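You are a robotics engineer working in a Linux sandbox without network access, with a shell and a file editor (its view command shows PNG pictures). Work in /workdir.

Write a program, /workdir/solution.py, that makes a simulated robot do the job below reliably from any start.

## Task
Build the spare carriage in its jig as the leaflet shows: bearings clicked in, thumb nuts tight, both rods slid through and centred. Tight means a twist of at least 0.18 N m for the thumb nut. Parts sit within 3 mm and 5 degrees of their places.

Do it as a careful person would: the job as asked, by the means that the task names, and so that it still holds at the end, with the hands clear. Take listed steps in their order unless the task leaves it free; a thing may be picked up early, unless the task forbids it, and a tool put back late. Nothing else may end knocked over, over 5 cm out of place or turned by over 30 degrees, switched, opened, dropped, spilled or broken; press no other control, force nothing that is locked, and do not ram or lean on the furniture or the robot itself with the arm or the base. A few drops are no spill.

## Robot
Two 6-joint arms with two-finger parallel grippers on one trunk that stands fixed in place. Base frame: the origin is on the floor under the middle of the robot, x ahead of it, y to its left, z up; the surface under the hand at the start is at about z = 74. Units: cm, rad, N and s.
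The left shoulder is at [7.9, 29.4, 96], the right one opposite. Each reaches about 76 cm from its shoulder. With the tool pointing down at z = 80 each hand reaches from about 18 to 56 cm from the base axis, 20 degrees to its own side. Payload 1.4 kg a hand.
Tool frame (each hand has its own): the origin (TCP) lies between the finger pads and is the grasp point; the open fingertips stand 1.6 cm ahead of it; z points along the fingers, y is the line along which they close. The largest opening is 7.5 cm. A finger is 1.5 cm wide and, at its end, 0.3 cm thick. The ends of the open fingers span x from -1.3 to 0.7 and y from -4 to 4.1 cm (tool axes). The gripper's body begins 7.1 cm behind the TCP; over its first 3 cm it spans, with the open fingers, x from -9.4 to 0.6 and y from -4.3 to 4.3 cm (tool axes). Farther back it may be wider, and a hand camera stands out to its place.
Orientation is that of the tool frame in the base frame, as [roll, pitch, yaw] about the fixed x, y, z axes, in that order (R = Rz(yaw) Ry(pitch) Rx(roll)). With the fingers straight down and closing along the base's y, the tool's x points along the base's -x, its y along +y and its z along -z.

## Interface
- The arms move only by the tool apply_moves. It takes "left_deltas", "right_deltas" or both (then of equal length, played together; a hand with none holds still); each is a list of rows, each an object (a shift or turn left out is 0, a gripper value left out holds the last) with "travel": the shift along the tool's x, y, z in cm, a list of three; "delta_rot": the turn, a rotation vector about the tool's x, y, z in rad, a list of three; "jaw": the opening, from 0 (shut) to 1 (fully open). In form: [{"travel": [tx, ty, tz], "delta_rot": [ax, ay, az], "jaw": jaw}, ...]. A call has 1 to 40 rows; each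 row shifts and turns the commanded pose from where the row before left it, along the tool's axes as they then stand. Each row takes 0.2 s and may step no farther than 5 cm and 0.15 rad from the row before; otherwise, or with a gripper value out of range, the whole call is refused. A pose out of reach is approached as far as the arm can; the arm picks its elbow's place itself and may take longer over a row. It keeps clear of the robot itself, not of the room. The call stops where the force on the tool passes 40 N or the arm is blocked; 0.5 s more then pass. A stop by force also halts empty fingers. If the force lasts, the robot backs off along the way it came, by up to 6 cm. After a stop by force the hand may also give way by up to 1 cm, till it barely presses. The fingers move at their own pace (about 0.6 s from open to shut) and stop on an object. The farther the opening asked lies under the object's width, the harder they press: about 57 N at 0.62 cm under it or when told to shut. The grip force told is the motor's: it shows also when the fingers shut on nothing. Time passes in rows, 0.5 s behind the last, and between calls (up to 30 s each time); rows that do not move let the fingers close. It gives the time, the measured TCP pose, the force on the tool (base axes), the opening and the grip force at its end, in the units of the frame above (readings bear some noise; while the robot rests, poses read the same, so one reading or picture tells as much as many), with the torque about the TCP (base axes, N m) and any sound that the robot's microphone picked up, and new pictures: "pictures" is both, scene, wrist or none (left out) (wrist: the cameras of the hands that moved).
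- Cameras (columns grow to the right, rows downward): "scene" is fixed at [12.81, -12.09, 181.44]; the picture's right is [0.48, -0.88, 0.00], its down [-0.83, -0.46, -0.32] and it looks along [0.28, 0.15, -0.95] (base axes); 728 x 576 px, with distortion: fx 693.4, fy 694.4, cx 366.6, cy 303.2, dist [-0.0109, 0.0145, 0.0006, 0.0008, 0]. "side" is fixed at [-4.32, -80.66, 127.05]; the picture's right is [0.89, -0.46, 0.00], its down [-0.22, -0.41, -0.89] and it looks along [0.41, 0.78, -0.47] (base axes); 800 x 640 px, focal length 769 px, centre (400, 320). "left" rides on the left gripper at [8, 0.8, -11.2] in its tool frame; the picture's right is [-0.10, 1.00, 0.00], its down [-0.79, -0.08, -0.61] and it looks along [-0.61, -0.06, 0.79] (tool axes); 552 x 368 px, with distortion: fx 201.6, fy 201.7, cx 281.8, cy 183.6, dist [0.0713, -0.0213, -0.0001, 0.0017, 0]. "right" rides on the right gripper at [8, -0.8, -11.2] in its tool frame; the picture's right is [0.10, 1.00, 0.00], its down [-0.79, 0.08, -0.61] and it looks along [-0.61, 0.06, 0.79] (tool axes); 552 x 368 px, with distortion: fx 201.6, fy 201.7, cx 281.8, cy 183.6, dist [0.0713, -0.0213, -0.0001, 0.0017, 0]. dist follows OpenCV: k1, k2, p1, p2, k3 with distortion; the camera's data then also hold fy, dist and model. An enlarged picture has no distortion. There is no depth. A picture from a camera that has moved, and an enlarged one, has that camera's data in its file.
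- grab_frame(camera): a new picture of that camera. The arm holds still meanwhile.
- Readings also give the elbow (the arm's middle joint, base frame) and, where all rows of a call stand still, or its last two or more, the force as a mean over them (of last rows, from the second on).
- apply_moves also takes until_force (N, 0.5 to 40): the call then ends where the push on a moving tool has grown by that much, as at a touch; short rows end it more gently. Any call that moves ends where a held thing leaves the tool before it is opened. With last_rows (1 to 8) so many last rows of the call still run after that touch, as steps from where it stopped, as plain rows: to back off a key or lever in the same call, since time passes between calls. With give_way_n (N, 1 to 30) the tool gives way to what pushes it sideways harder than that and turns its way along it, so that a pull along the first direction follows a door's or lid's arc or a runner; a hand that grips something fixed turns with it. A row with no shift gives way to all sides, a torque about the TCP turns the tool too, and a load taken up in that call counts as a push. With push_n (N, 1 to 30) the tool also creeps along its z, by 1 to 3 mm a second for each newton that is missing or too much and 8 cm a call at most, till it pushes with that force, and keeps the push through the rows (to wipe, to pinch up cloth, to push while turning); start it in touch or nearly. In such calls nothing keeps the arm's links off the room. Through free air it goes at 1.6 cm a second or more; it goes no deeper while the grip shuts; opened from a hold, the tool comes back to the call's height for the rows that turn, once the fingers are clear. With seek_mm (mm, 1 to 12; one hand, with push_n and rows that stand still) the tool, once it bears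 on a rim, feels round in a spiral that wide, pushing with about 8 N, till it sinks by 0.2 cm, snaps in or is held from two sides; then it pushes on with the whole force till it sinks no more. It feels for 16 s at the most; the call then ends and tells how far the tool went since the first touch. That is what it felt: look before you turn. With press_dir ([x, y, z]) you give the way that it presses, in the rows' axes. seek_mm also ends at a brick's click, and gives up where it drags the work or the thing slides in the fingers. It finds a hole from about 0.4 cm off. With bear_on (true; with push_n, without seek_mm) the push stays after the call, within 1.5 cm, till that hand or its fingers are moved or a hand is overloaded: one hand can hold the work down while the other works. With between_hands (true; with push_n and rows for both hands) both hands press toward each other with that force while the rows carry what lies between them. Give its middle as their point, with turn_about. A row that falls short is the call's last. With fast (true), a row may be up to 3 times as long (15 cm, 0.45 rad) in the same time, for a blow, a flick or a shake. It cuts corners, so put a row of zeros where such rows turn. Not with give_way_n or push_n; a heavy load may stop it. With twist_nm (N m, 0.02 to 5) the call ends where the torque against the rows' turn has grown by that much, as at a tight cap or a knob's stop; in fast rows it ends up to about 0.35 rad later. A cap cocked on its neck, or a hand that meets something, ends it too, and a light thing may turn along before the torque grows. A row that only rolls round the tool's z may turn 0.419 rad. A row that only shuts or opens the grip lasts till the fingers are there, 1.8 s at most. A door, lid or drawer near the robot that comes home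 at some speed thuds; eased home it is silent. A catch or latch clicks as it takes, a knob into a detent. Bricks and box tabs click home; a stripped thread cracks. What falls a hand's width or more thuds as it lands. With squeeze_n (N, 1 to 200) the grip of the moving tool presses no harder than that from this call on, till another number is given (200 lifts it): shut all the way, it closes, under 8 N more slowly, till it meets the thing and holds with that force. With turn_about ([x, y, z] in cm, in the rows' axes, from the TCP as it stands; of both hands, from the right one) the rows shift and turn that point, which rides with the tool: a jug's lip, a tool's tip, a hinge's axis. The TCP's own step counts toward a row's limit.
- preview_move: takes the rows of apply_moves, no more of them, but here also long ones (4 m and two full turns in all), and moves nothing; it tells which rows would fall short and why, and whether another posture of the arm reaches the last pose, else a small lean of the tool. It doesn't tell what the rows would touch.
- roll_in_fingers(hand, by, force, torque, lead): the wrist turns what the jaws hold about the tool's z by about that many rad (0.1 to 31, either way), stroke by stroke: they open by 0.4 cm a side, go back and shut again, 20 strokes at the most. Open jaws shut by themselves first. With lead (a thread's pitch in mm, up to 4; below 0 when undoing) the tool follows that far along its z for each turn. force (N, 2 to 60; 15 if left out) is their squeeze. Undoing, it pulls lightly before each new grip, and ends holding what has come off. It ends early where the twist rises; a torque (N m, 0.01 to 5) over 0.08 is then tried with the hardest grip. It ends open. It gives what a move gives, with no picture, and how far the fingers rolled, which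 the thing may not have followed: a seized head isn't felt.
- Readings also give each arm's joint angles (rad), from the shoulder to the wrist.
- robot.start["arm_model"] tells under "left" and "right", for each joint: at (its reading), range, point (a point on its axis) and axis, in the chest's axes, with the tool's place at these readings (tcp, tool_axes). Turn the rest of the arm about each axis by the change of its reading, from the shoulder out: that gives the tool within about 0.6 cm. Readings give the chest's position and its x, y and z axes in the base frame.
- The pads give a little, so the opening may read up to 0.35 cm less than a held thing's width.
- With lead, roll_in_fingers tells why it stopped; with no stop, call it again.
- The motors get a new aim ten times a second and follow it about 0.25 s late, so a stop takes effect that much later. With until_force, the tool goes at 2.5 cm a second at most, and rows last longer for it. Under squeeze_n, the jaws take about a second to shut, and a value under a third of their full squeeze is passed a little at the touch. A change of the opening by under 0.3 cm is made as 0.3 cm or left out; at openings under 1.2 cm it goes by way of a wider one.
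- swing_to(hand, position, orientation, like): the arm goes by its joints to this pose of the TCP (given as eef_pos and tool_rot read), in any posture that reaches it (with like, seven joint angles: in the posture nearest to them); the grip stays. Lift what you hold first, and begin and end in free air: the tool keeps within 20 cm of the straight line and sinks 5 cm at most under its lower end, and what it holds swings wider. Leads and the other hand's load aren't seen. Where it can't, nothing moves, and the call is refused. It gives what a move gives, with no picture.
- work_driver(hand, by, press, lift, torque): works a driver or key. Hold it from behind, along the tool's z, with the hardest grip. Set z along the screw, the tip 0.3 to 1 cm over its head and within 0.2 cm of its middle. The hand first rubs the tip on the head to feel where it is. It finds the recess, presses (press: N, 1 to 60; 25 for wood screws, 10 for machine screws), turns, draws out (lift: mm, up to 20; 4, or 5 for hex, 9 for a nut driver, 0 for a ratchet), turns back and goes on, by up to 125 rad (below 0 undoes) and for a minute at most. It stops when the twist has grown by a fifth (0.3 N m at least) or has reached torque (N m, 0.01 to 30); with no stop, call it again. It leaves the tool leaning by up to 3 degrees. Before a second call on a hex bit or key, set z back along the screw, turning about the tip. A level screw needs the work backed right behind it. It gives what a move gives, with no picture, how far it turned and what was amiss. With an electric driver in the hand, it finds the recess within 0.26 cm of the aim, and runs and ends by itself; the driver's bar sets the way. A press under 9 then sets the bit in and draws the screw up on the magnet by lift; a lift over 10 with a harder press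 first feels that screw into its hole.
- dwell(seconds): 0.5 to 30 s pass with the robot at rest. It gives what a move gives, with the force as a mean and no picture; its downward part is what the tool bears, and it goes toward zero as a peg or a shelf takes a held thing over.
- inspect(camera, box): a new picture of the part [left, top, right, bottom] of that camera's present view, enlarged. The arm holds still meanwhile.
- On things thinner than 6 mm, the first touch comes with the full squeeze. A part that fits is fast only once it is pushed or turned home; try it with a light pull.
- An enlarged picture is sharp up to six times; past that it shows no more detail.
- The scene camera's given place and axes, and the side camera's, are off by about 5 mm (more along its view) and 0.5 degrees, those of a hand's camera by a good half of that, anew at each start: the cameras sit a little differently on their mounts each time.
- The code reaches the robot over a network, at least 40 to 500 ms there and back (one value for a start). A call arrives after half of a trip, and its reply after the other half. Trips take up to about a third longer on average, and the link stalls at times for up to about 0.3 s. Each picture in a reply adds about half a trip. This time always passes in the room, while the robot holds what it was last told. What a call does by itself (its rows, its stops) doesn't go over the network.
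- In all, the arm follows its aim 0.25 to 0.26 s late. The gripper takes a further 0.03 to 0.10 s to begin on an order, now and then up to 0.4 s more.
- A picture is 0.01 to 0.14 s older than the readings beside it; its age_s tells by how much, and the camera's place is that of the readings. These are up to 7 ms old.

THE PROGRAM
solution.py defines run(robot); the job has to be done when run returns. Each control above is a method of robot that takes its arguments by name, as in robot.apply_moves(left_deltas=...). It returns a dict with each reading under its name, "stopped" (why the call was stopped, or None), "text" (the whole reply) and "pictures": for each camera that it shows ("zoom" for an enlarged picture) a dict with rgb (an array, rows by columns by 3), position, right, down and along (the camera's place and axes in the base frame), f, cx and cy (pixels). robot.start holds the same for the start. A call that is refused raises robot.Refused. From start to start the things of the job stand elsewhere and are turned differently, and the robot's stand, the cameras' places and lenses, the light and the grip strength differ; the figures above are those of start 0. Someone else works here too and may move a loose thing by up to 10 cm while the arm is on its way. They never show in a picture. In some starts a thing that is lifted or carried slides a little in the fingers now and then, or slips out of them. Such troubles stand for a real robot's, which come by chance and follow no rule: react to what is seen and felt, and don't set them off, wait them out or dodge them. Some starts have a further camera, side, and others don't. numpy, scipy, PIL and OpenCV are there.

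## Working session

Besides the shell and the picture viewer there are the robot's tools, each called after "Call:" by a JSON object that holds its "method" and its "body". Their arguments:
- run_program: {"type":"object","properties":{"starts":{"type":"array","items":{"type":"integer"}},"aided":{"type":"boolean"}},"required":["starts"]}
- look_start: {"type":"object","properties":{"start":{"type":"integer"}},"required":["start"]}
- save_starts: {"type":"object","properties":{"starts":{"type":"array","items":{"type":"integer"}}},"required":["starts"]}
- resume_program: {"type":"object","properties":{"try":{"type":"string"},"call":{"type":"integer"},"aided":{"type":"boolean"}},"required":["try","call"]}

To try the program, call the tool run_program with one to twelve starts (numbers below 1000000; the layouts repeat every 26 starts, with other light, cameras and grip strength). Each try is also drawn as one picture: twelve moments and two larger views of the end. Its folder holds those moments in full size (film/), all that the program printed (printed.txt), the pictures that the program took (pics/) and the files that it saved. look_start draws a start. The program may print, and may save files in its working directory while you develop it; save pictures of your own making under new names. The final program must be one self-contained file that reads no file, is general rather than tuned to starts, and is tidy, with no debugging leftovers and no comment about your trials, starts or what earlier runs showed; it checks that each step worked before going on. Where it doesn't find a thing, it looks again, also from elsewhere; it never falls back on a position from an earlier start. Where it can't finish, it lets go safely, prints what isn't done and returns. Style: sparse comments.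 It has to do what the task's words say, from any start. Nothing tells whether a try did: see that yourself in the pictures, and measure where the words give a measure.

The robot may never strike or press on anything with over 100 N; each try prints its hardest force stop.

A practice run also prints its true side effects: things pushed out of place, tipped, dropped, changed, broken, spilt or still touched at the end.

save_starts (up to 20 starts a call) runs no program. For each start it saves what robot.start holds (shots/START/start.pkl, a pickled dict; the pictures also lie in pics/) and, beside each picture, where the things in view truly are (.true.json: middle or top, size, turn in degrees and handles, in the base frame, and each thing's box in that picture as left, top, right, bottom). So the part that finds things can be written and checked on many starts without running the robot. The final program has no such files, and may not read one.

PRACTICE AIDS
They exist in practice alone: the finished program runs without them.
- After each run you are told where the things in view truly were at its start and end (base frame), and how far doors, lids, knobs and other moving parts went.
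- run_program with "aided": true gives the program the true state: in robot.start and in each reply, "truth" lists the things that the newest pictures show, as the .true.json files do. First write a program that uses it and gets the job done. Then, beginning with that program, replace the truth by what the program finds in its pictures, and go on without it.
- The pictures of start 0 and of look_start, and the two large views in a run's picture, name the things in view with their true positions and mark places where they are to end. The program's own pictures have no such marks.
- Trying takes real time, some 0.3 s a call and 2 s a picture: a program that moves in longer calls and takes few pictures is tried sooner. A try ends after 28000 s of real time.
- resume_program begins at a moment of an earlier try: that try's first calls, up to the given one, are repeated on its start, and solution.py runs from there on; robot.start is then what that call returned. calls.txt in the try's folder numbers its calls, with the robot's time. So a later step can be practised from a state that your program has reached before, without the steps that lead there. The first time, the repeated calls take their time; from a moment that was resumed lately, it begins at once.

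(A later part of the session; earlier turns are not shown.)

```bash
cd /workdir; ls; wc -l src/*.py exp/*.py; cat mk.sh; cat src/a_geom.py src/d_arm.py
```

```text
exp
mk.sh
pics
runs
shots
solution.py
src
start0
tools
   163 src/a_geom.py
   295 src/b_vision.py
   104 src/c_models.py
   272 src/d_arm.py
   341 src/e_find.py
   163 src/f_plan.py
   351 src/g_bench.py
   314 src/h_fetch.py
   369 src/i_job.py
    80 exp/dbg0.py
    32 exp/e1.py
    28 exp/e2.py
    27 exp/e3.py
    56 exp/e4.py
    50 exp/e5.py
    26 exp/h0.py
    32 exp/noise.py
     7 exp/x1.py
    32 exp/x2.py
  2742 total
#!/bin/bash
# mk.sh [run-folder call] [extra.py]
cd /workdir; cat src/*.py exp/dbg0.py tools/refine.py tools/dbg.py tools/load.py > /tmp/lib.py
cat src/*.py exp/dbg0.py > solution.py
if [ -d "$1" ]; then python - "$1" "$2" >> solution.py <<'P'
import sys,pickle,base64,zlib
S=pickle.load(open(sys.argv[1]+'/states.pkl','rb')); c=int(sys.argv[2])
print('import base64,zlib\nRESUME=(%d,pickle.loads(zlib.decompress(base64.b64decode(%r))))'%(c,base64.b64encode(zlib.compress(pickle.dumps(S[c])))))
P
shift; shift; fi
for f in "$@"; do cat $f >> solution.py; done
import contextlib
import copy
import functools
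import itertools
import math

import cv2
import numpy as np
from scipy import ndimage, spatial
from scipy.spatial.transform import Rotation

# ---------------------------------------------------------------- geometry

RAD = math.pi / 180
UP = np.array([0.0, 0.0, 1.0])
TABLE = 74.0


def vec(*a):
    return np.array(a, float)


def norm(v):
    return float(np.linalg.norm(v))


def unit(v):
    return np.asarray(v, float) / max(norm(v), 1e-12)


def cross(a, b):
    return vec(a[1] * b[2] - a[2] * b[1], a[2] * b[0] - a[0] * b[2], a[0] * b[1] - a[1] * b[0])


def ramp(x, low, high):
    return np.clip((x - low) / (high - low), 0, 1)


def rot(v):
    return cv2.Rodrigues(np.asarray(v, float).reshape(3, 1))[0]


def rotvec(R):
    return Rotation.from_matrix(R).as_rotvec()


def wrap(a, period=2 * math.pi):
    return (a + period / 2) % period - period / 2


def level(angle):
    return vec(math.cos(angle), math.sin(angle), 0)


def swing(a, b):
    """The shortest turn from direction a to direction b."""
    return unit(cross(a, b)) * math.atan2(norm(cross(a, b)), a @ b)


def about(axis):
    """Axes whose z is this direction."""
    x = unit(cross(axis, UP)) if abs(axis[2]) < 0.999 else unit(cross(vec(0, 1, 0), axis))
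    return np.stack([x, cross(axis, x), axis], 1)


class Pose:
    def __init__(self, R=None, p=None):
        self.R = np.eye(3) if R is None else np.array(R, float)
        self.p = np.zeros(3) if p is None else np.array(p, float)

    def __matmul__(self, other):
        R = self.R @ other.R
        return Pose(1.5 * R - 0.5 * R @ R.T @ R, self.R @ other.p + self.p)

    def __call__(self, points):
        return np.asarray(points, float) @ self.R.T + self.p

    def inv(self):
        return Pose(self.R.T, -self.R.T @ self.p)

    def moved(self, shift):
        return Pose(self.R, self.p + shift)

    def turned(self, v, about=None):
        about = self.p if about is None else about
        Q = rot(v)
        return Pose(Q @ self.R, about + Q @ (self.p - about))

    def toward(self, other, t):
        return Pose(self.R @ rot(t * rotvec(self.R.T @ other.R)), self.p + t * (other.p - self.p))

    def gap(self, other):
        return norm(other.p - self.p), norm(rotvec(self.R.T @ other.R))


def tool_axes(yaw, tilt, roll=0.0):
    """Fingers down, leaning toward the heading `yaw` by `tilt`, the camera on the other side."""
    down = np.diag([-1.0, 1.0, -1.0])
    return rot([0, 0, yaw]) @ rot([0, -tilt, 0]) @ down @ rot([0, 0, roll])


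# ---------------------------------------------------------------- arm kinematics

SHOULDER, UPPER, FORE, WRIST, ELBOW_SET = 2.0, 26.4, 25.225, 7.4, 0.24
FLANGE = vec(4.4, 0, 16.63)
LIMITS = np.array([[-2.583, 3.019], [-1.535, 2.059], [0.035, 3.054],
                   [-1.535, 1.535], [0.035, 3.106], [-2.059, 2.059]])
MIRROR = np.diag([1.0, -1.0, 1.0])


class Kinematics:
    """Closed-form model of one arm; the left is the mirror image of the right."""

    def __init__(self, side, base):
        self.M = MIRROR if side == "left" else np.eye(3)
        self.base = np.array(base, float)

    def chain(self, q):
        out, side = level(q[0]), level(q[0] + math.pi / 2)
        along = lambda a: math.sin(a) * out + math.cos(a) * UP
        a3 = q[1] + q[2] + q[3]
        shoulder = SHOULDER * out
        elbow = shoulder + UPPER * along(q[1])
        wrist = elbow + FORE * along(q[1] + q[2] - ELBOW_SET)
        centre = wrist + WRIST * along(a3)
        z = math.sin(q[4]) * along(a3) + math.cos(q[4]) * side
        w = along(a3 + math.pi / 2)
        x = math.cos(q[5]) * w + math.sin(q[5]) * cross(z, w)
        R = np.stack([x, cross(z, x), z], 1)
        points = np.array([0 * out, shoulder, elbow, wrist, centre, centre]) @ self.M + self.base
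        axes = np.array([UP, side, side, side, w, z]) @ self.M * self.M[1, 1]
        return Pose(self.M @ R @ self.M, self.M @ (centre + R @ FLANGE) + self.base), points, axes

    def forward(self, q):
        return self.chain(q)[0]

    def jacobian(self, q):
        pose, points, axes = self.chain(q)
        return np.vstack([np.cross(axes, pose.p - points).T, axes.T])

    def inverse(self, pose):
        """Joint angles, and the reach to spare in cm (below zero: out of reach)."""
        R = self.M @ pose.R @ self.M
        centre = self.M @ (pose.p - self.base) - R @ FLANGE
        q0 = math.atan2(centre[1], centre[0])
        out, side = level(q0), level(q0 + math.pi / 2)
        x, z = R[:, 0], R[:, 2]
        a3 = math.atan2(z @ out, z[2]) % (2 * math.pi)
        r = centre @ out - WRIST * math.sin(a3) - SHOULDER
        h = centre[2] - WRIST * math.cos(a3)
        d = math.hypot(r, h)
        bend = math.acos(max(-1, min(1, (d * d - UPPER ** 2 - FORE ** 2) / (2 * UPPER * FORE))))
        q1 = math.atan2(r, h) - math.atan2(FORE * math.sin(bend), UPPER + FORE * math.cos(bend))
        q2 = bend + ELBOW_SET
        w = math.cos(a3) * out - math.sin(a3) * UP
        q = vec(q0, q1, q2, a3 - q1 - q2, math.acos(max(-1, min(1, z @ side))),
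                math.atan2(-R[:, 1] @ w, x @ w))
        return q, UPPER + FORE - d

    def spare(self, pose):
        """Room to the nearest limit: cm of reach, or tenths of a radian of a joint."""
        q, reach = self.inverse(pose)
        return min(reach, 10 * float(np.min(np.minimum(q - LIMITS[:, 0], LIMITS[:, 1] - q))))


# ---------------------------------------------------------------- one arm

GAINS = vec(80, 80, 80, 10, 10, 10)                       # N m per rad
DRAG = vec(0.005, 0.028, 0.018, 0.023, 0.017, 0.014)      # how far friction holds a joint back
SLACK = vec(3.0, 2.2, 0.4, 0.9, 3.3, 2.1) / 1000          # play between a motor and its link
GRAIN = vec(0.6, 0.8, 1.0, 1.2, 1.5, 3.0) / 1000          # smaller steps are not made
# What the motors' readings miss (joint offsets, sag under weight, the stand's place): mean and spread.
USUAL = np.r_[np.zeros(6), -0.008, -0.003, -0.016, 0, np.zeros(3)]
UNKNOWN = np.r_[0.03, 0.025, 0.025, 0.04, 0.04, 0.05, 0.005, 0.005, 0.006, 0.006, 2.0, 2.0, 0.7]
JOINTS = np.arange(6)


class Setback(Exception):
    """A step went wrong and has to be tried anew."""


class Stuck(Exception):
    """The job can't be carried on."""


def twist(a, b):
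    """The shift and turn that take pose a to pose b."""
    return np.r_[b.p - a.p, rotvec(b.R @ a.R.T)]


class Arm:
    """Commands joint angles through the tool's rows, ahead of the joints by their friction."""

    def __init__(self, robot, side):
        self.robot, self.side, self.sign = robot, side, 1 if side == "left" else -1
        points = robot.start["arm_model"][side]["point"]
        self.kin = Kinematics(side, vec(*points[0][:2], points[1][2]) + np.round(robot.start["chest position"], 1))
        self.q, self.play = np.delete(robot.start[side + "_joint angles"], 2), np.zeros(6)
        self.heard = ""
        self.read(robot.start)
        self.lens = robot.start["pictures"][side]
        first = Picture(self.lens)
        self.mount = self.eye = self.reading.inv() @ first.pose
        self.looks, self.tint = 1, table_tint(first, vec(-0.16, -0.2))
        self.errors, self.spread, self.trim = USUAL, np.diag(UNKNOWN ** 2), Pose()
        self.drag = np.array([DRAG, 0 * DRAG, -DRAG])
        self.jaw, self.held, self.hold, self.gripped = OPENING, None, Pose(), 0.0
        self.resume()

    def read(self, reply):
        self.reading = Pose(Rotation.from_euler("xyz", reply[self.side + "_tool_rot"]).as_matrix(),
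                            reply[self.side + "_eef_pos"])
        self.follow(self.sharpen(np.delete(reply[self.side + "_joint angles"], 2), self.reading, 0.035, 0.0018))
        self.width, self.stopped = reply[self.side + "_grip_width"], reply["stopped"]
        self.reply = reply
        self.heard += reply.get("heard") or ""

    def sharpen(self, q, pose, shift, turn):
        J, W = self.kin.jacobian(q), stiffness(shift, turn)
        return q + np.linalg.solve(J.T @ W @ J + np.eye(6) / 0.002 ** 2, J.T @ W @ twist(self.kin.forward(q), pose))

    def follow(self, q):
        self.q, self.play = q, np.clip(self.play + q - self.q, -SLACK, SLACK)

    def links(self):
        return self.q - self.play

    def resume(self):
        """Commands the arm to where it stands."""
        self.aim, here = self.q.copy(), self.kin.forward(self.q)
        with contextlib.suppress(self.robot.Refused):
            self.read(self.robot.swing_to(hand=self.side, position=here.p.tolist(),
                                          orientation=Rotation.from_matrix(here.R).as_euler("xyz").tolist()))
        self.way, self.load = np.zeros(6, int), np.zeros(6)

    def bend(self, q, errors):
        pose, points, axes = self.kin.chain(q)
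        masses = np.array([points[2], points[3], pose([-4.4, 0, -12])])
        levers = [(masses[min(j - 1, 2):] - points[j]).sum(0) for j in range(1, 5)]
        weight = [a[0] * r[1] - a[1] * r[0] for a, r in zip(axes[1:5], levers)]
        return errors[:6] + np.r_[0, errors[6:10] * weight / vec(60, 40, 12, 5), 0]

    def model(self, q, errors):
        return self.kin.forward(q + self.bend(q, errors)).moved(errors[10:])

    def pose(self, q=None):
        return self.trim @ self.model(self.links() if q is None else q, self.errors)

    def solve(self, pose):
        """Link angles at which the tool has this pose, and the room left to the arm's limits."""
        bent, reach = self.kin.inverse((self.trim.inv() @ pose).moved(-self.errors[10:]))
        if reach < 0:
            return bent, reach
        q = bent - self.bend(bent, self.errors)
        straight = (UPPER + FORE) * (1 - math.cos(max(0.0, q[2] - ELBOW_SET) / 2))
        return q, min(reach, straight, 10 * float(np.min(np.minimum(q - LIMITS[:, 0], LIMITS[:, 1] - q))) - 0.3)

    def reachable(self, pose):
        """The pose, drawn toward the shoulder as far as the arm needs."""
        for _ in range(40):
            q, spare = self.solve(pose)
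            if spare > 0.08 or q[2] > 0.7:
                break
            pose = pose.moved(0.3 * unit((self.kin.base - pose.p) * (1, 1, 0)))
        return pose

    def holds(self):
        return self.width > self.gripped - 0.45

    def send(self, aims, **options):
        """Runs through these commanded joint angles, a row for each."""
        steps, last = [], self.aim
        for aim in aims:
            shift, turn = self.kin.forward(last).gap(self.kin.forward(aim))
            n = max(1, math.ceil(max(shift / 4.6, turn / 0.14)))
            steps += [last + (aim - last) * (i + 1) / n for i in range(n)]
            last = aim
        for first in range(0, len(steps), 40):
            poses = [self.kin.forward(q) for q in [self.aim] + steps[first:first + 40]]
            rows = [{"travel": d.p.tolist(), "delta_rot": rotvec(d.R).tolist(), "jaw": self.jaw / OPENING}
                    for d in (a.inv() @ b for a, b in zip(poses, poses[1:]))]
            self.read(self.robot.apply_moves(**{self.side + "_deltas": rows}, **options))
            self.aim, stopped = steps[first + len(rows) - 1], self.stopped
            trace(self, len(rows))  #DBG
            if stopped:
                self.resume()
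            if self.held and not self.holds():
                raise Setback("the " + self.held.kind.name + " slipped out")
            if stopped:
                raise Setback(stopped)

    def glide(self, goals, force=None, free=True, rest=1, push=False, **options):
        """Moves the links through these angles, ending with this force (N) on what the tool touches."""
        at, fresh = self.links(), np.zeros(6, bool)
        aim = self.q + np.clip(self.aim - self.load - self.q, self.drag[2], self.drag[0])
        before, load = self.load, np.zeros(6)
        if force is not None:
            load = self.kin.jacobian(goals[-1])[:3].T @ force / 100 / GAINS
        aims, start = [], self.q
        for i, goal in enumerate(goals):
            moves = np.abs(goal - at) > GRAIN
            self.way = np.where(moves, np.sign(goal - at), self.way).astype(int)
            at, fresh = np.where(moves, goal, at), fresh | moves
            aim = np.where(moves, goal + self.way * SLACK + self.drag[1 - self.way, JOINTS], aim)
            if push:
                load = self.kin.jacobian(goal)[:3].T @ force / 100 / GAINS
            aims.append(aim + before + (load - before) * min(1, (i + 1) / (2 if push else len(goals))))
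            self.follow(np.where(moves & (np.abs(goal - goals[-1]) > 0.03), goal + self.way * SLACK, self.q))
        self.load = load
        self.send(aims + aims[-1:] * rest, **options)
        if free and force is None and not before.any():
            for j in np.flatnonzero(fresh):
                way = self.way[j]
                behind = self.aim[j] - self.q[j] + 0.002 * way * (abs(self.q[j] - start[j]) < GRAIN[j] / 2)
                behind = way * DRAG[j] + np.clip(behind - way * DRAG[j], -0.025, 0.025)
                self.drag[1 - way, j] += 0.6 * (behind - self.drag[1 - way, j])

    def press(self, force, rows=4):
        """Presses with this force on what the tool touches, from the posture in which it stands."""
        load = self.kin.jacobian(self.links())[:3].T @ force / 100 / GAINS
        before, aim = self.aim, self.q + load + DRAG * np.clip(load / DRAG, -1, 1)
        self.load = aim - self.q
        self.send([before + (aim - before) * min(1, (i + 1) / rows) for i in range(rows + 1)])

    def easiest(self, direction, skew):
        """The direction, within an angle of this one, in which a push loads the wrist least."""
        J = self.kin.jacobian(self.links())[:3, 3:].T
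        across = about(direction)[:, :2]
        lean = across @ np.linalg.lstsq(J @ across, -J @ direction, rcond=None)[0]
        return direction + unit(lean) * min(norm(lean), math.tan(skew))

    def sweep(self, a, b, step=3.5):
        """Joint angles from a to b, easing off toward the end."""
        shift, angle = self.kin.forward(a).gap(self.kin.forward(b))
        n = math.ceil(1.4 * max(shift / step, angle / 0.11, np.abs(b - a).max() / 0.15)) + 1
        return [a + (b - a) * s * s * (3 - 2 * s) for s in np.arange(1, n + 1) / n]

    def line(self, a, b, step=1.0):
        """Joint angles along the straight way between two poses."""
        shift, angle = a.gap(b)
        n = max(1, math.ceil(1.3 * max(shift / step, angle / (0.06 * step))))
        return [self.solve(a.toward(b, math.sin(s * math.pi / 2)))[0] for s in np.arange(1, n + 1) / n]

    def move(self, pose, step=1.0, **options):
        self.glide(self.line(self.pose(), pose, step), **options)

    def miss(self, pose, point):
        """What a point of the tool still lacks of its place at this pose."""
        return pose(point) - self.pose()(point)

    def settle(self, pose, point, near=0.035, tries=4):
        """Brings a point of the tool to its place, moving as few joints as will do."""
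        for _ in range(tries):
            here, J = self.pose(), self.kin.jacobian(self.links())
            J[:3] += np.cross(J[3:].T, here.R @ point).T
            weight = 1 / vec(0.02, 0.02, 0.04, 0.006, 0.006, 0.006)
            error = np.r_[self.miss(pose, point), rotvec(pose.R @ here.R.T)] * weight
            if norm(error[:3]) < near / 0.02 and norm(error[3:]) < 3:
                return
            J, choices = J * weight[:, None], []
            for used in itertools.product((False, True), repeat=6):
                step = np.linalg.lstsq(J * used, error, rcond=1e-6)[0]
                step *= np.abs(step) > GRAIN
                noise = GRAIN * np.where(step * self.way < 0, 2.0, 0.6) * (step != 0)
                choices.append((norm(error - J @ step) ** 2 + norm(J * noise) ** 2, step))
            step = min(choices, key=lambda c: c[0])[1]
            if not step.any():
                return
            self.glide([self.links() + step])

    def open(self, width):
        self.held, self.jaw = None, min(width, OPENING)
        self.send([self.aim])

    def shut(self, force):
        self.jaw = 0.0
        self.send([self.aim] * 2, squeeze_n=force)

    def camera(self):
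        return self.pose() @ self.eye

    def box(self, points, zoom):
        """The part of the camera's view that holds these points."""
        lens, local = self.lens, self.camera().inv()(points)
        n = local[:, :2] / np.maximum(local[:, 2:], 1)
        r = np.minimum(np.sum(n * n, 1, keepdims=True), 2.5)
        uv = lens["f"] * n * (1 + lens["dist"][0] * r + lens["dist"][1] * r * r) + [lens["cx"], lens["cy"]]
        size = vec(*lens["rgb"].shape[1::-1])
        lo, hi = np.clip(uv.min(0), 0, size), np.clip(uv.max(0), 0, size)
        half = size / 2 * np.clip(((hi - lo) / size).max(), 1 / zoom, 1)
        middle = np.clip((lo + hi) / 2, half, size - half)
        return np.r_[middle - half, middle + half]

    def look(self, box):
        pic = Picture(self.robot.inspect(camera=self.side, box=np.round(box).astype(int).tolist())["pictures"]["zoom"])
        self.looks += 1
        self.mount = self.mount.toward(self.reading.inv() @ pic.pose, 1 / max(self.looks, 12))
        self.follow(self.sharpen(self.q, pic.pose @ self.mount.inv(), 0.008, 0.0004))
        pic.pose, pic.links, pic.tint = self.camera(), self.links(), self.tint
        pic.hand = finger_solids(self.width), self.eye.inv()
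        keep(self, pic)  #DBG
        return pic

    def look_at(self, points, zoom=6.0):
        return self.look(self.box(points, zoom))

    def find_fingers(self):
        """Measures where the camera sits on the gripper."""
        solids, nominal = finger_solids(self.width), self.mount.inv()
        pic = self.look_at(self.pose()(np.vstack([s.corners for s in solids[:4]])))
        fit = Fit([pic], solids, slide(pic, solids, nominal, (), 25), stiffness(0.3, 0.003), prior=nominal)
        if fit.support > 0.7:
            self.eye = fit.pose.inv()
        return fit.support > 0.7

    def expect(self, place):
        """A fixed thing's pose before the camera, its change with the arm's errors, and its spread."""
        seen = lambda errors: (self.model(self.links(), errors) @ self.eye).inv() @ place
        pose = seen(self.errors)
        H = np.array([twist(pose, seen(self.errors + d)) for d in 1e-4 * np.eye(len(UNKNOWN))]).T / 1e-4
        return pose, H, H @ self.spread @ H.T

    def learn(self, place, fit):
        """Corrects the arm's model by a fitted view of a thing whose place is known."""
        noise = np.linalg.inv(fit.information) + np.linalg.inv(stiffness(0.12, 0.003))
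        before = self.errors
        for _ in range(2):
            pose, H, spread = self.expect(place)
            gain = self.spread @ H.T @ np.linalg.inv(spread + noise)
            self.errors = before + gain @ (twist(pose, fit.pose) + H @ (self.errors - before))
        self.spread = self.spread - gain @ H @ self.spread

    def anchor(self, place, seen):
        """Trims the model, for moves close by, so that a thing seen at this pose is at its place."""
        self.trim = place @ (self.camera() @ seen).inv() @ self.trim
```

```bash
cd /workdir; cat src/i_job.py
```

```text
# ---------------------------------------------------------------- building

# The leaflet's steps, in the carriage's axes.
STEPS = ([(BEARING, Pose(ALONG, clip)) for clip in CLIPS]
         + [(IDLER, Pose(p=[x, y, 1.0])) for x, y, _ in PINS]
         + [(SPACER, Pose(p=[x, y, 1.0])) for x, y, _ in STUDS]
         + [(COVER, Pose(p=[0, 0, 2.25]))]
         + [(NUT, Pose(p=[x, y, 3.15])) for x, y, _ in STUDS]
         + [(ROD, Pose(ALONG, [x, 0, 1.05])) for x in (4.2, -4.2)])
TIGHT = 0.38         # N m as read: the twist asked for, the wrist's friction and a margin


class Job(Fetcher):
    def aligned(self, arm, seat):
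        """The tool's pose with the held thing at its seat, turned no more than that needs."""
        held = arm.pose() @ arm.hold
        if arm.held.kind is not COVER:
            axis = held.R[:, 2]
            seat = Pose(rot(swing(axis, seat.R[:, 2] * np.sign(axis @ seat.R[:, 2]))) @ held.R, seat.p)
        return seat @ arm.hold.inv()

    def register(self, arm, guide):
        """Measures the held thing and the carriage from where the hand stands; guide: the points that matter."""
        kind, held = arm.held.kind, (arm.pose() @ arm.hold)(arm.held.kind.points * 1.15)
        close = arm.look_at(guide if kind is ROD else np.vstack([held, guide]), kind.zoom)
        wide = arm.look_at(self.jig(footprint(0 * UP, 7.5)))
        self.measure_held(arm, [close, arm.look_at(held)] if kind is ROD else [close])
        pose = arm.camera().inv() @ self.jig
        fit = Fit([wide, close], self.assembly(), pose, stiffness(0.25, 0.006), self.occluders(arm, close) + [(STAND, pose)],
                  reaches=(9, 5, 2.5))
        note('register', fit.support, fit.count, (arm.camera() @ fit.pose)(self.jig.inv()(guide.mean(0))) - guide.mean(0), twist(self.jig, arm.camera() @ fit.pose)[3:] * 57); snap('reg', fit, [wide, close])  #DBG
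        if fit.support > 0.55:
            arm.anchor(self.jig, fit.pose)

    def line_up(self, arm, seat):
        """Brings the held thing just above its guide; gives the tool's pose with the thing seated."""
        entry = ENTRY[arm.held.kind]
        for _ in range(3):
            self.register(arm, footprint(seat.p + (entry - 1) * UP, 1.2, 0.6))
            tool = self.aligned(arm, seat)
            miss = arm.miss(tool.moved((entry + 0.9) * UP), arm.hold.p)
            note('line up', miss)  #DBG
            arm.move(tool.moved((entry + 0.5) * UP), 0.5)
            if norm(miss[:2]) < 0.35:
                break
        return tool

    def hover(self, arm, seat):
        entry = ENTRY[arm.held.kind]
        self.travel(arm, seat.moved((3.5 + max(entry, 1.6)) * UP) @ arm.hold.inv())
        self.sight(arm)
        self.measure_held(arm)
        arm.move(self.aligned(arm, seat).moved((entry + 0.9) * UP), 1.0)

    def lay_in(self, arm, seat):
        """Lowers a bearing onto its clip; where it stands on the clip's end, tries anew."""
        self.hover(arm, seat)
        for other in self.arms:
            other.heard = ""
        for _ in range(3):
            tool = self.line_up(arm, seat)
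            arm.settle(tool.moved(0.9 * UP), arm.hold.p, 0.08)
            arm.move(tool.moved(0.45 * UP), 0.3, free=False)
            arm.settle(tool.moved(0.45 * UP), arm.hold.p, 0.12, 2)
            arm.move(tool, 0.3, free=False)
            miss = arm.miss(tool, arm.hold.p)
            note('on clip', miss)  #DBG
            if miss[2] > -0.45 and norm(miss[:2]) < 0.25:
                break
            arm.move(tool.moved(1.4 * UP), 0.5, free=False)
        else:
            arm.move(tool, 0.3, free=False)
        return True

    def slip_on(self, arm, seat):
        """Lowers a bored thing over its pin or studs; where it stands on their tips, tries a little aside."""
        self.hover(arm, seat)
        kind, entry = arm.held.kind, ENTRY[arm.held.kind]
        out = unit(arm.camera().R[:, 2] * (1, 1, 0))
        for ahead, aside in ((0, 0), (0, 0), (0.13, 0), (-0.13, 0), (0, 0.12), (0, -0.12), (0.26, 0), (-0.26, 0)):
            tool = self.line_up(arm, seat).moved(ahead * out + aside * cross(UP, out))
            foot = arm.hold.p - arm.pose().R[2] * kind.half
            arm.settle(tool.moved((entry + 0.3) * UP), foot, 0.05)
            note('lined', arm.miss(tool.moved((entry + 0.3) * UP), foot))  #DBG
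            arm.move(tool.moved((entry - 0.8) * UP), 0.25, free=False)
            note('entering', (ahead, aside), arm.miss(tool.moved(entry * UP), foot))  #DBG
            if arm.miss(tool.moved(entry * UP), foot)[2] > 0.33:
                if kind is NUT:
                    self.turn(arm, seat.p, -0.9)
                    arm.press(0 * UP, 2)
                else:
                    arm.move(Pose(arm.pose().R, vec(*arm.pose().p[:2], tool.p[2] + 0.1)), 0.5, free=False)
                    note('down', arm.miss(tool, foot))  #DBG
                return True
            arm.move(tool.moved((entry + 0.9) * UP), 0.5, free=False)
        return False

    def thread(self, arm, seat):
        """Slides the held rod through the first bearing and into the second."""
        axis = seat.R[:, 2]
        mouth, at = seat.p - 4.8 * axis, lambda depth: self.aligned(arm, seat).moved((depth - ENTRY[ROD]) * axis)
        self.travel(arm, seat.moved(-(ENTRY[ROD] + 3) * axis + 5 * UP) @ arm.hold.inv())
        self.sight(arm)
        self.measure_held(arm)
        arm.move(arm.reachable(at(-3)), 1.0)
        arm.move(at(-1.2), 0.6)
        self.register(arm, footprint(mouth - 0.5 * axis, 1.6))
        for up, aside in ((0, 0), (0, 0), (0.15, 0), (-0.15, 0), (0.3, 0), (-0.3, 0), (0, 0.13), (0, -0.13), (0.45, 0), (-0.45, 0)):
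            arm.settle(at(-0.8), arm.hold(10 * UP), 0.1, 3)
            self.register(arm, footprint(mouth - 0.5 * axis, 1.6))
            tip, shift = arm.hold(10 * UP), up * UP + aside * cross(axis, UP)
            note('line up', arm.miss(at(-0.8), tip), twist(arm.pose(), at(-0.8))[3:] * 57)  #DBG
            arm.settle(at(-0.45).moved(shift), tip, 0.05)
            note('lined', arm.miss(at(-0.45).moved(shift), tip))  #DBG
            arm.move(at(1.3).moved(shift), 0.3, free=False)
            note('entering', (up, aside), arm.miss(at(1.3), tip))  #DBG
            if arm.miss(at(1.3), tip) @ axis < 0.6:
                break
            arm.move(at(-1.3), 0.5, free=False)
        else:
            arm.move(arm.reachable(at(-3)), 0.6)
            self.rise(arm, 4, 1.0)
            return False
        for depth in (4, 6.5, ENTRY[ROD] - ROD_SHORT):
            with contextlib.suppress(Setback):
                arm.move(at(depth).moved(shift), 0.5, free=False)
            note('sliding', depth, arm.miss(at(depth), tip), np.round(arm.aim - arm.q, 3).tolist())  #DBG
        return True

    def bring(self, kind, place):
        """Fetches a thing, puts it on its guide and lets go; gives it, or None if it didn't go on."""
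        arm, seat = self.fetch(kind, place)
        checkpoint(self, 'held', arm=arm.side, seat=seat)  #DBG
        if not {BEARING: self.lay_in, ROD: self.thread}.get(kind, self.slip_on)(arm, seat):
            self.set_down(arm, place)
            return None
        return self.let_go(arm)

    def check(self, thing, place):
        """Looks whether a thing has slid down to its seat; one that is seen to hang counts as loose."""
        seen = self.seen_at(self.busy, thing.kind, place, (0, 0.5, 1.0))
        if seen and seen.p[2] > place.p[2] + 0.4:
            self.sight(self.busy)
            seen = self.seen_at(self.busy, thing.kind, place, (0, 0.5, 1.0))
        thing.pose = seen or place
        return thing.pose.p[2] < place.p[2] + 0.4

    def click(self, thing, place):
        """Presses a bearing home with the shut fingertips, till it snaps."""
        room, point, choices = self.room(thing), vec(0.3, 0, 2.27), []
        for arm, yaw, tilt in itertools.product(self.arms, (0, -15, 15, -30, 30), TILTS[TILTS > 0]):
            R = self.jig.R @ tool_axes(yaw * RAD, tilt)
            tool = Pose(R, place.p - R @ point)
            ease = room.ease(arm, tool, (0.0,), lift=2.5)
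            if ease is not None:
                far = norm(place.p - arm.kin.base)
                choices.append((ease - 0.5 * tilt - 0.01 * abs(yaw) - 0.5 * (arm is not self.busy) - 0.2 * max(0, far - 54), arm, tool))
        snapped = lambda: any("snap" in a.heard for a in self.arms)
        for _ in range(2):
            seen = self.seen_at(self.busy, BEARING, place, (0, 0.4))
            thing.pose = seen or place
            if snapped() or not choices or seen and (abs(seen.R[2, 2]) > 0.075 or norm((seen.p - place.p)[:2]) > 0.4):
                break
            _, arm, tool = best(choices)
            note('click', arm.side, math.degrees(math.acos(-tool.R[2, 2])), float(norm(place.p - arm.kin.base)))  #DBG
            self.travel(arm, tool.moved(3.5 * UP), 0.0)
            self.sight(arm)
            arm.move(tool.moved(0.8 * UP))
            arm.settle(tool.moved(0.7 * UP), point, 0.1, 3)
            arm.move(tool.moved(0.1 * UP), 0.3, free=False)
            with contextlib.suppress(Setback):
                for force in (6, 14, 16, 18, 20, 22, 24, 26):
                    arm.press(force * arm.easiest(-UP, 12 * RAD), 3)
                    note('press', force, arm.heard, arm.miss(tool, point), arm.reply[arm.side + '_ft_force'])  #DBG
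                    if snapped():
                        break
            arm.press(0 * UP, 3)
            self.rise(arm, 4)
            if snapped():
                break
        return snapped()

    def turning(self, room, arm, centres):
        """The tilt and the range of headings that give the longest clockwise stroke on a nut."""
        out = centres[0] - arm.kin.base
        headings, choices = math.atan2(out[1], out[0]) + np.arange(100, -101, -10) * RAD, []
        for tilt in np.arange(0, 46, 5) * RAD:
            free = [all(room.ease(arm, nut_grip(c, heading, tilt), (3.6,), 0.25, 2, 0.4) is not None for c in centres)
                    for heading in headings]
            runs, n = ndimage.label(free)
            for k in range(n):
                span = headings[runs == k + 1]
                choices.append((span[0] - span[-1] - 1.5 * tilt, arm, tilt, span[0], span[-1]))
        return best(choices)

    def turn(self, arm, centre, angle, **options):
        """Turns the gripped nut about its stud, bearing down on it all the while; tells whether that was stopped."""
        start, n = arm.pose(), math.ceil(abs(angle) / 0.1) + 2
        goals = [arm.solve(start.turned(angle * s * s * (3 - 2 * s) * UP, centre))[0] for s in np.arange(1, n + 1) / n]
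        stopped = True
        with contextlib.suppress(Setback):
            arm.glide(goals, -3.0 * UP, push=True, **options)
            stopped = False
        note('turn', float(angle), stopped, 'did', twist(start, arm.pose())[3:], 'at', arm.pose()(start.inv()(centre)) - centre, arm.reply[arm.side + '_moment'], float(arm.width))  #DBG
        return stopped

    def tighten(self, arm, centre):
        """Turns the gripped nut on in small steps; tells whether it then bears the full twist."""
        start, twists = arm.pose(), []
        for step in range(1, 15):
            with contextlib.suppress(Setback):
                arm.glide([arm.solve(start.turned(-0.04 * step * UP, centre))[0]], -2.0 * UP, push=True)
            twists.append(arm.reply[arm.side + "_moment"][2])
            if np.sum(np.array(twists) > TIGHT) == 3:
                break
        note('tighten', np.array(twists))  #DBG
        return np.sum(np.array(twists) > TIGHT) >= 2

    def screw_down(self, nut, place):
        """Runs a nut down its stud, stroke by stroke, and tightens it."""
        room = self.room(nut, *self.loose(CARRIAGE))
        plans = [self.turning(room, a, [place.p, place.p + 0.6 * UP]) for a in self.arms]
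        if not any(plans):
            raise Stuck("the nut can't be turned")
        _, arm, tilt, first, last = best([(p[0] + 0.4 * (p[1] is self.busy), *p[1:]) for p in plans if p])
        note('strokes', arm.side, math.degrees(tilt), math.degrees(first), math.degrees(last))  #DBG
        height, near = min(nut.pose.p[2] - place.p[2], 0.7), False
        self.travel(arm, nut_grip(place.p, first, tilt).moved(4.5 * UP), 3.8)
        self.sight(arm)
        arm.move(nut_grip(place.p, first, tilt).moved(2 * UP))
        for _ in range(math.ceil(75 / (first - last))):
            seen = self.seen_at(arm, NUT, place, (height, height + 0.3, height - 0.3))
            height = np.clip(seen.p[2] - place.p[2] if seen else height - 0.02 * (first - last), 0, 1.2)
            nut.pose = place.moved(height * UP)
            tool = nut_grip(nut.pose.p, first, tilt)
            if arm.pose().gap(tool)[0] > 0.6:
                arm.move(tool, 0.5)
            arm.settle(tool, TIP, 0.15, 2)
            arm.shut(45)
            note('regrip', arm.miss(tool, TIP), float(arm.width))  #DBG
            gone = arm.width < 2
            tight = not gone and near and self.tighten(arm, nut.pose.p)
            heading = lambda: (first + last) / 2 + twist(nut_grip(nut.pose.p, (first + last) / 2, tilt), arm.pose())[5]
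            if not gone and not tight:
                near = self.turn(arm, nut.pose.p, last - heading(), twist_nm=0.25) or height < 0.25
            arm.press(0 * UP, 2)
            arm.open(3.8)
            if gone or tight:
                self.rise(arm, 4, 1.0)
                return tight
            now = heading()
            arm.glide([arm.solve(nut_grip(nut.pose.p, now + (first - now) * s * s * (3 - 2 * s), tilt))[0]
                       for s in np.linspace(0, 1, math.ceil(abs(first - now) / 0.12) + 2)])
        raise Stuck("a nut does not get tight")

    def push_rod(self, rod, place, offset, short):
        """Pushes the end that stands out with the side of the shut fingers, till the rod is so far from centred."""
        way, point = -np.sign(offset) * place.R[:, 2], vec(-0.1, 0, 0.8)
        room, choices, start = self.room(rod), [], abs(offset) + 1.4
        for arm, tilt in itertools.product(self.arms, TILTS[TILTS >= 0]):
            R = self.jig.R @ tool_axes(0, tilt)
            tool = Pose(R, place.p - (10.42 + short) * way - R @ point)
            eases = [room.ease(arm, tool.moved(-back * way), (0.0,), lift=2.5, margin=0.3) for back in (0, start / 2, start)]
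            if None not in eases:
                choices.append((min(eases) + 0.5 * (arm is self.busy), arm, tool))
        if not choices:
            raise Stuck("a rod's end can't be reached")
        _, arm, tool = best(choices)
        note('push', arm.side, math.degrees(math.acos(-tool.R[2, 2])), float(offset), float(short))  #DBG
        self.travel(arm, tool.moved(3 * UP - start * way), 0.0)
        self.sight(arm)
        arm.move(tool.moved(-start * way), 0.6)
        arm.settle(tool.moved(-start * way), point, 0.15, 2)
        arm.move(tool.moved(-1.0 * way), 0.4)
        self.sight(arm)
        for _ in range(14):
            rest = arm.miss(tool, point) @ way
            note('  creep', arm.miss(tool, point))  #DBG
            if rest < 0.06:
                break
            arm.move(tool.moved(-max(0.0, 0.55 * rest - 0.06) * way), 0.3)
        arm.look_at(footprint(tool(point), 2))  #DBG
        arm.move(tool.moved(-1.2 * way), 0.5, free=False)
        self.rise(arm, 4)

    def rod_offset(self, place):
        """How far along its axis a rod in the bearings is seen from centred, or None."""
        arm, guess, span = self.busy, 0.0, 2.0
        for tilt, height in ((15, 6.5), (25, 9), (10, 10), (20, 7.5), (5, 8)):
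            self.travel(arm, Pose(self.jig.R @ tool_axes(0, tilt * RAD), place.p + height * UP), 0.0)
            self.sight(arm)
            pose, seen = place @ Pose(p=guess * UP), []
            for end in (-1, 1):
                pic = arm.look_at(footprint(pose(10 * end * UP), span + 0.6))
                others = [pic.hand, (STAND + self.assembly(), pic.pose.inv() @ self.jig)]
                seen.append(rod_end([pic], pic.pose.inv() @ pose, others, end, span))
            note('ends', guess, np.array(seen).ravel())  #DBG
            shifts = [shift for shift, clearness in seen if clearness > 8 and abs(shift) < span - 0.1]
            if len(shifts) == 2 and np.ptp(shifts) < 0.5 or len(shifts) == 1 and tilt != 15:
                return guess + np.mean(shifts)
            guess += 3 * (int(seen[1][0] > span - 0.1) - int(seen[0][0] < 0.1 - span))
        return None

    def centre(self, rod, place):
        """Pushes a rod through its bearings till both ends stand out alike."""
        offset, short = (rod.pose.p - place.p) @ place.R[:, 2], 0.0
        for _ in range(5):
            before = offset
            self.push_rod(rod, place, offset, short)
            offset = self.rod_offset(place)
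            if offset is None:
                self.things.remove(rod)
                return False
            rod.pose = place @ Pose(p=offset * UP)
            if abs(offset) < 0.16:
                break
            short -= 0.6 * np.clip(offset * np.sign(before), -0.4, 0.4)
        if abs(offset) > 0.3:
            raise Stuck("a rod could not be centred")
        return True

    def mount(self, kind, place):
        finish, thing = {BEARING: self.click, NUT: self.screw_down, ROD: self.centre}.get(kind, self.check), None
        stopped = False
        for _ in range(10):
            try:
                if stopped:
                    stopped = False
                    self.recover()
                thing = thing or self.bring(kind, place)
                if thing:
                    self.rise(self.busy, 4, 1.0)
                    checkpoint(self, 'let go', thing=thing)  #DBG
                    if finish(thing, place):
                        thing.pose, thing.mounted = place, True
                        return
                    note('NOT DONE', kind.name)  #DBG
                thing = None
            except Setback as setback:
                note('SETBACK', str(setback))  #DBG
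                stopped = True
        raise Stuck("the " + kind.name + " could not be put in")

    def build(self):
        self.survey()
        for kind, pose in STEPS:
            self.mount(kind, self.jig @ pose)
        self.park(self.busy)

    def give_up(self):
        """Sets down what a hand holds, and takes the hands away."""
        if self.busy:
            self.recover()
            if self.busy.held:
                self.set_down(self.busy, self.jig)
            self.park(self.busy)


def run(robot):
    job = Job(robot)
    try:
        job.build()
    except (Stuck, Setback, robot.Refused) as trouble:
        lacking = ", ".join(f"{job.lacking(kind)} x {kind.name}" for kind in COUNTS if job.lacking(kind))
        print(f"Stopped: {trouble}. Not in place: {lacking or 'nothing'}.")
        with contextlib.suppress(Stuck, Setback, robot.Refused):
            job.give_up()
```

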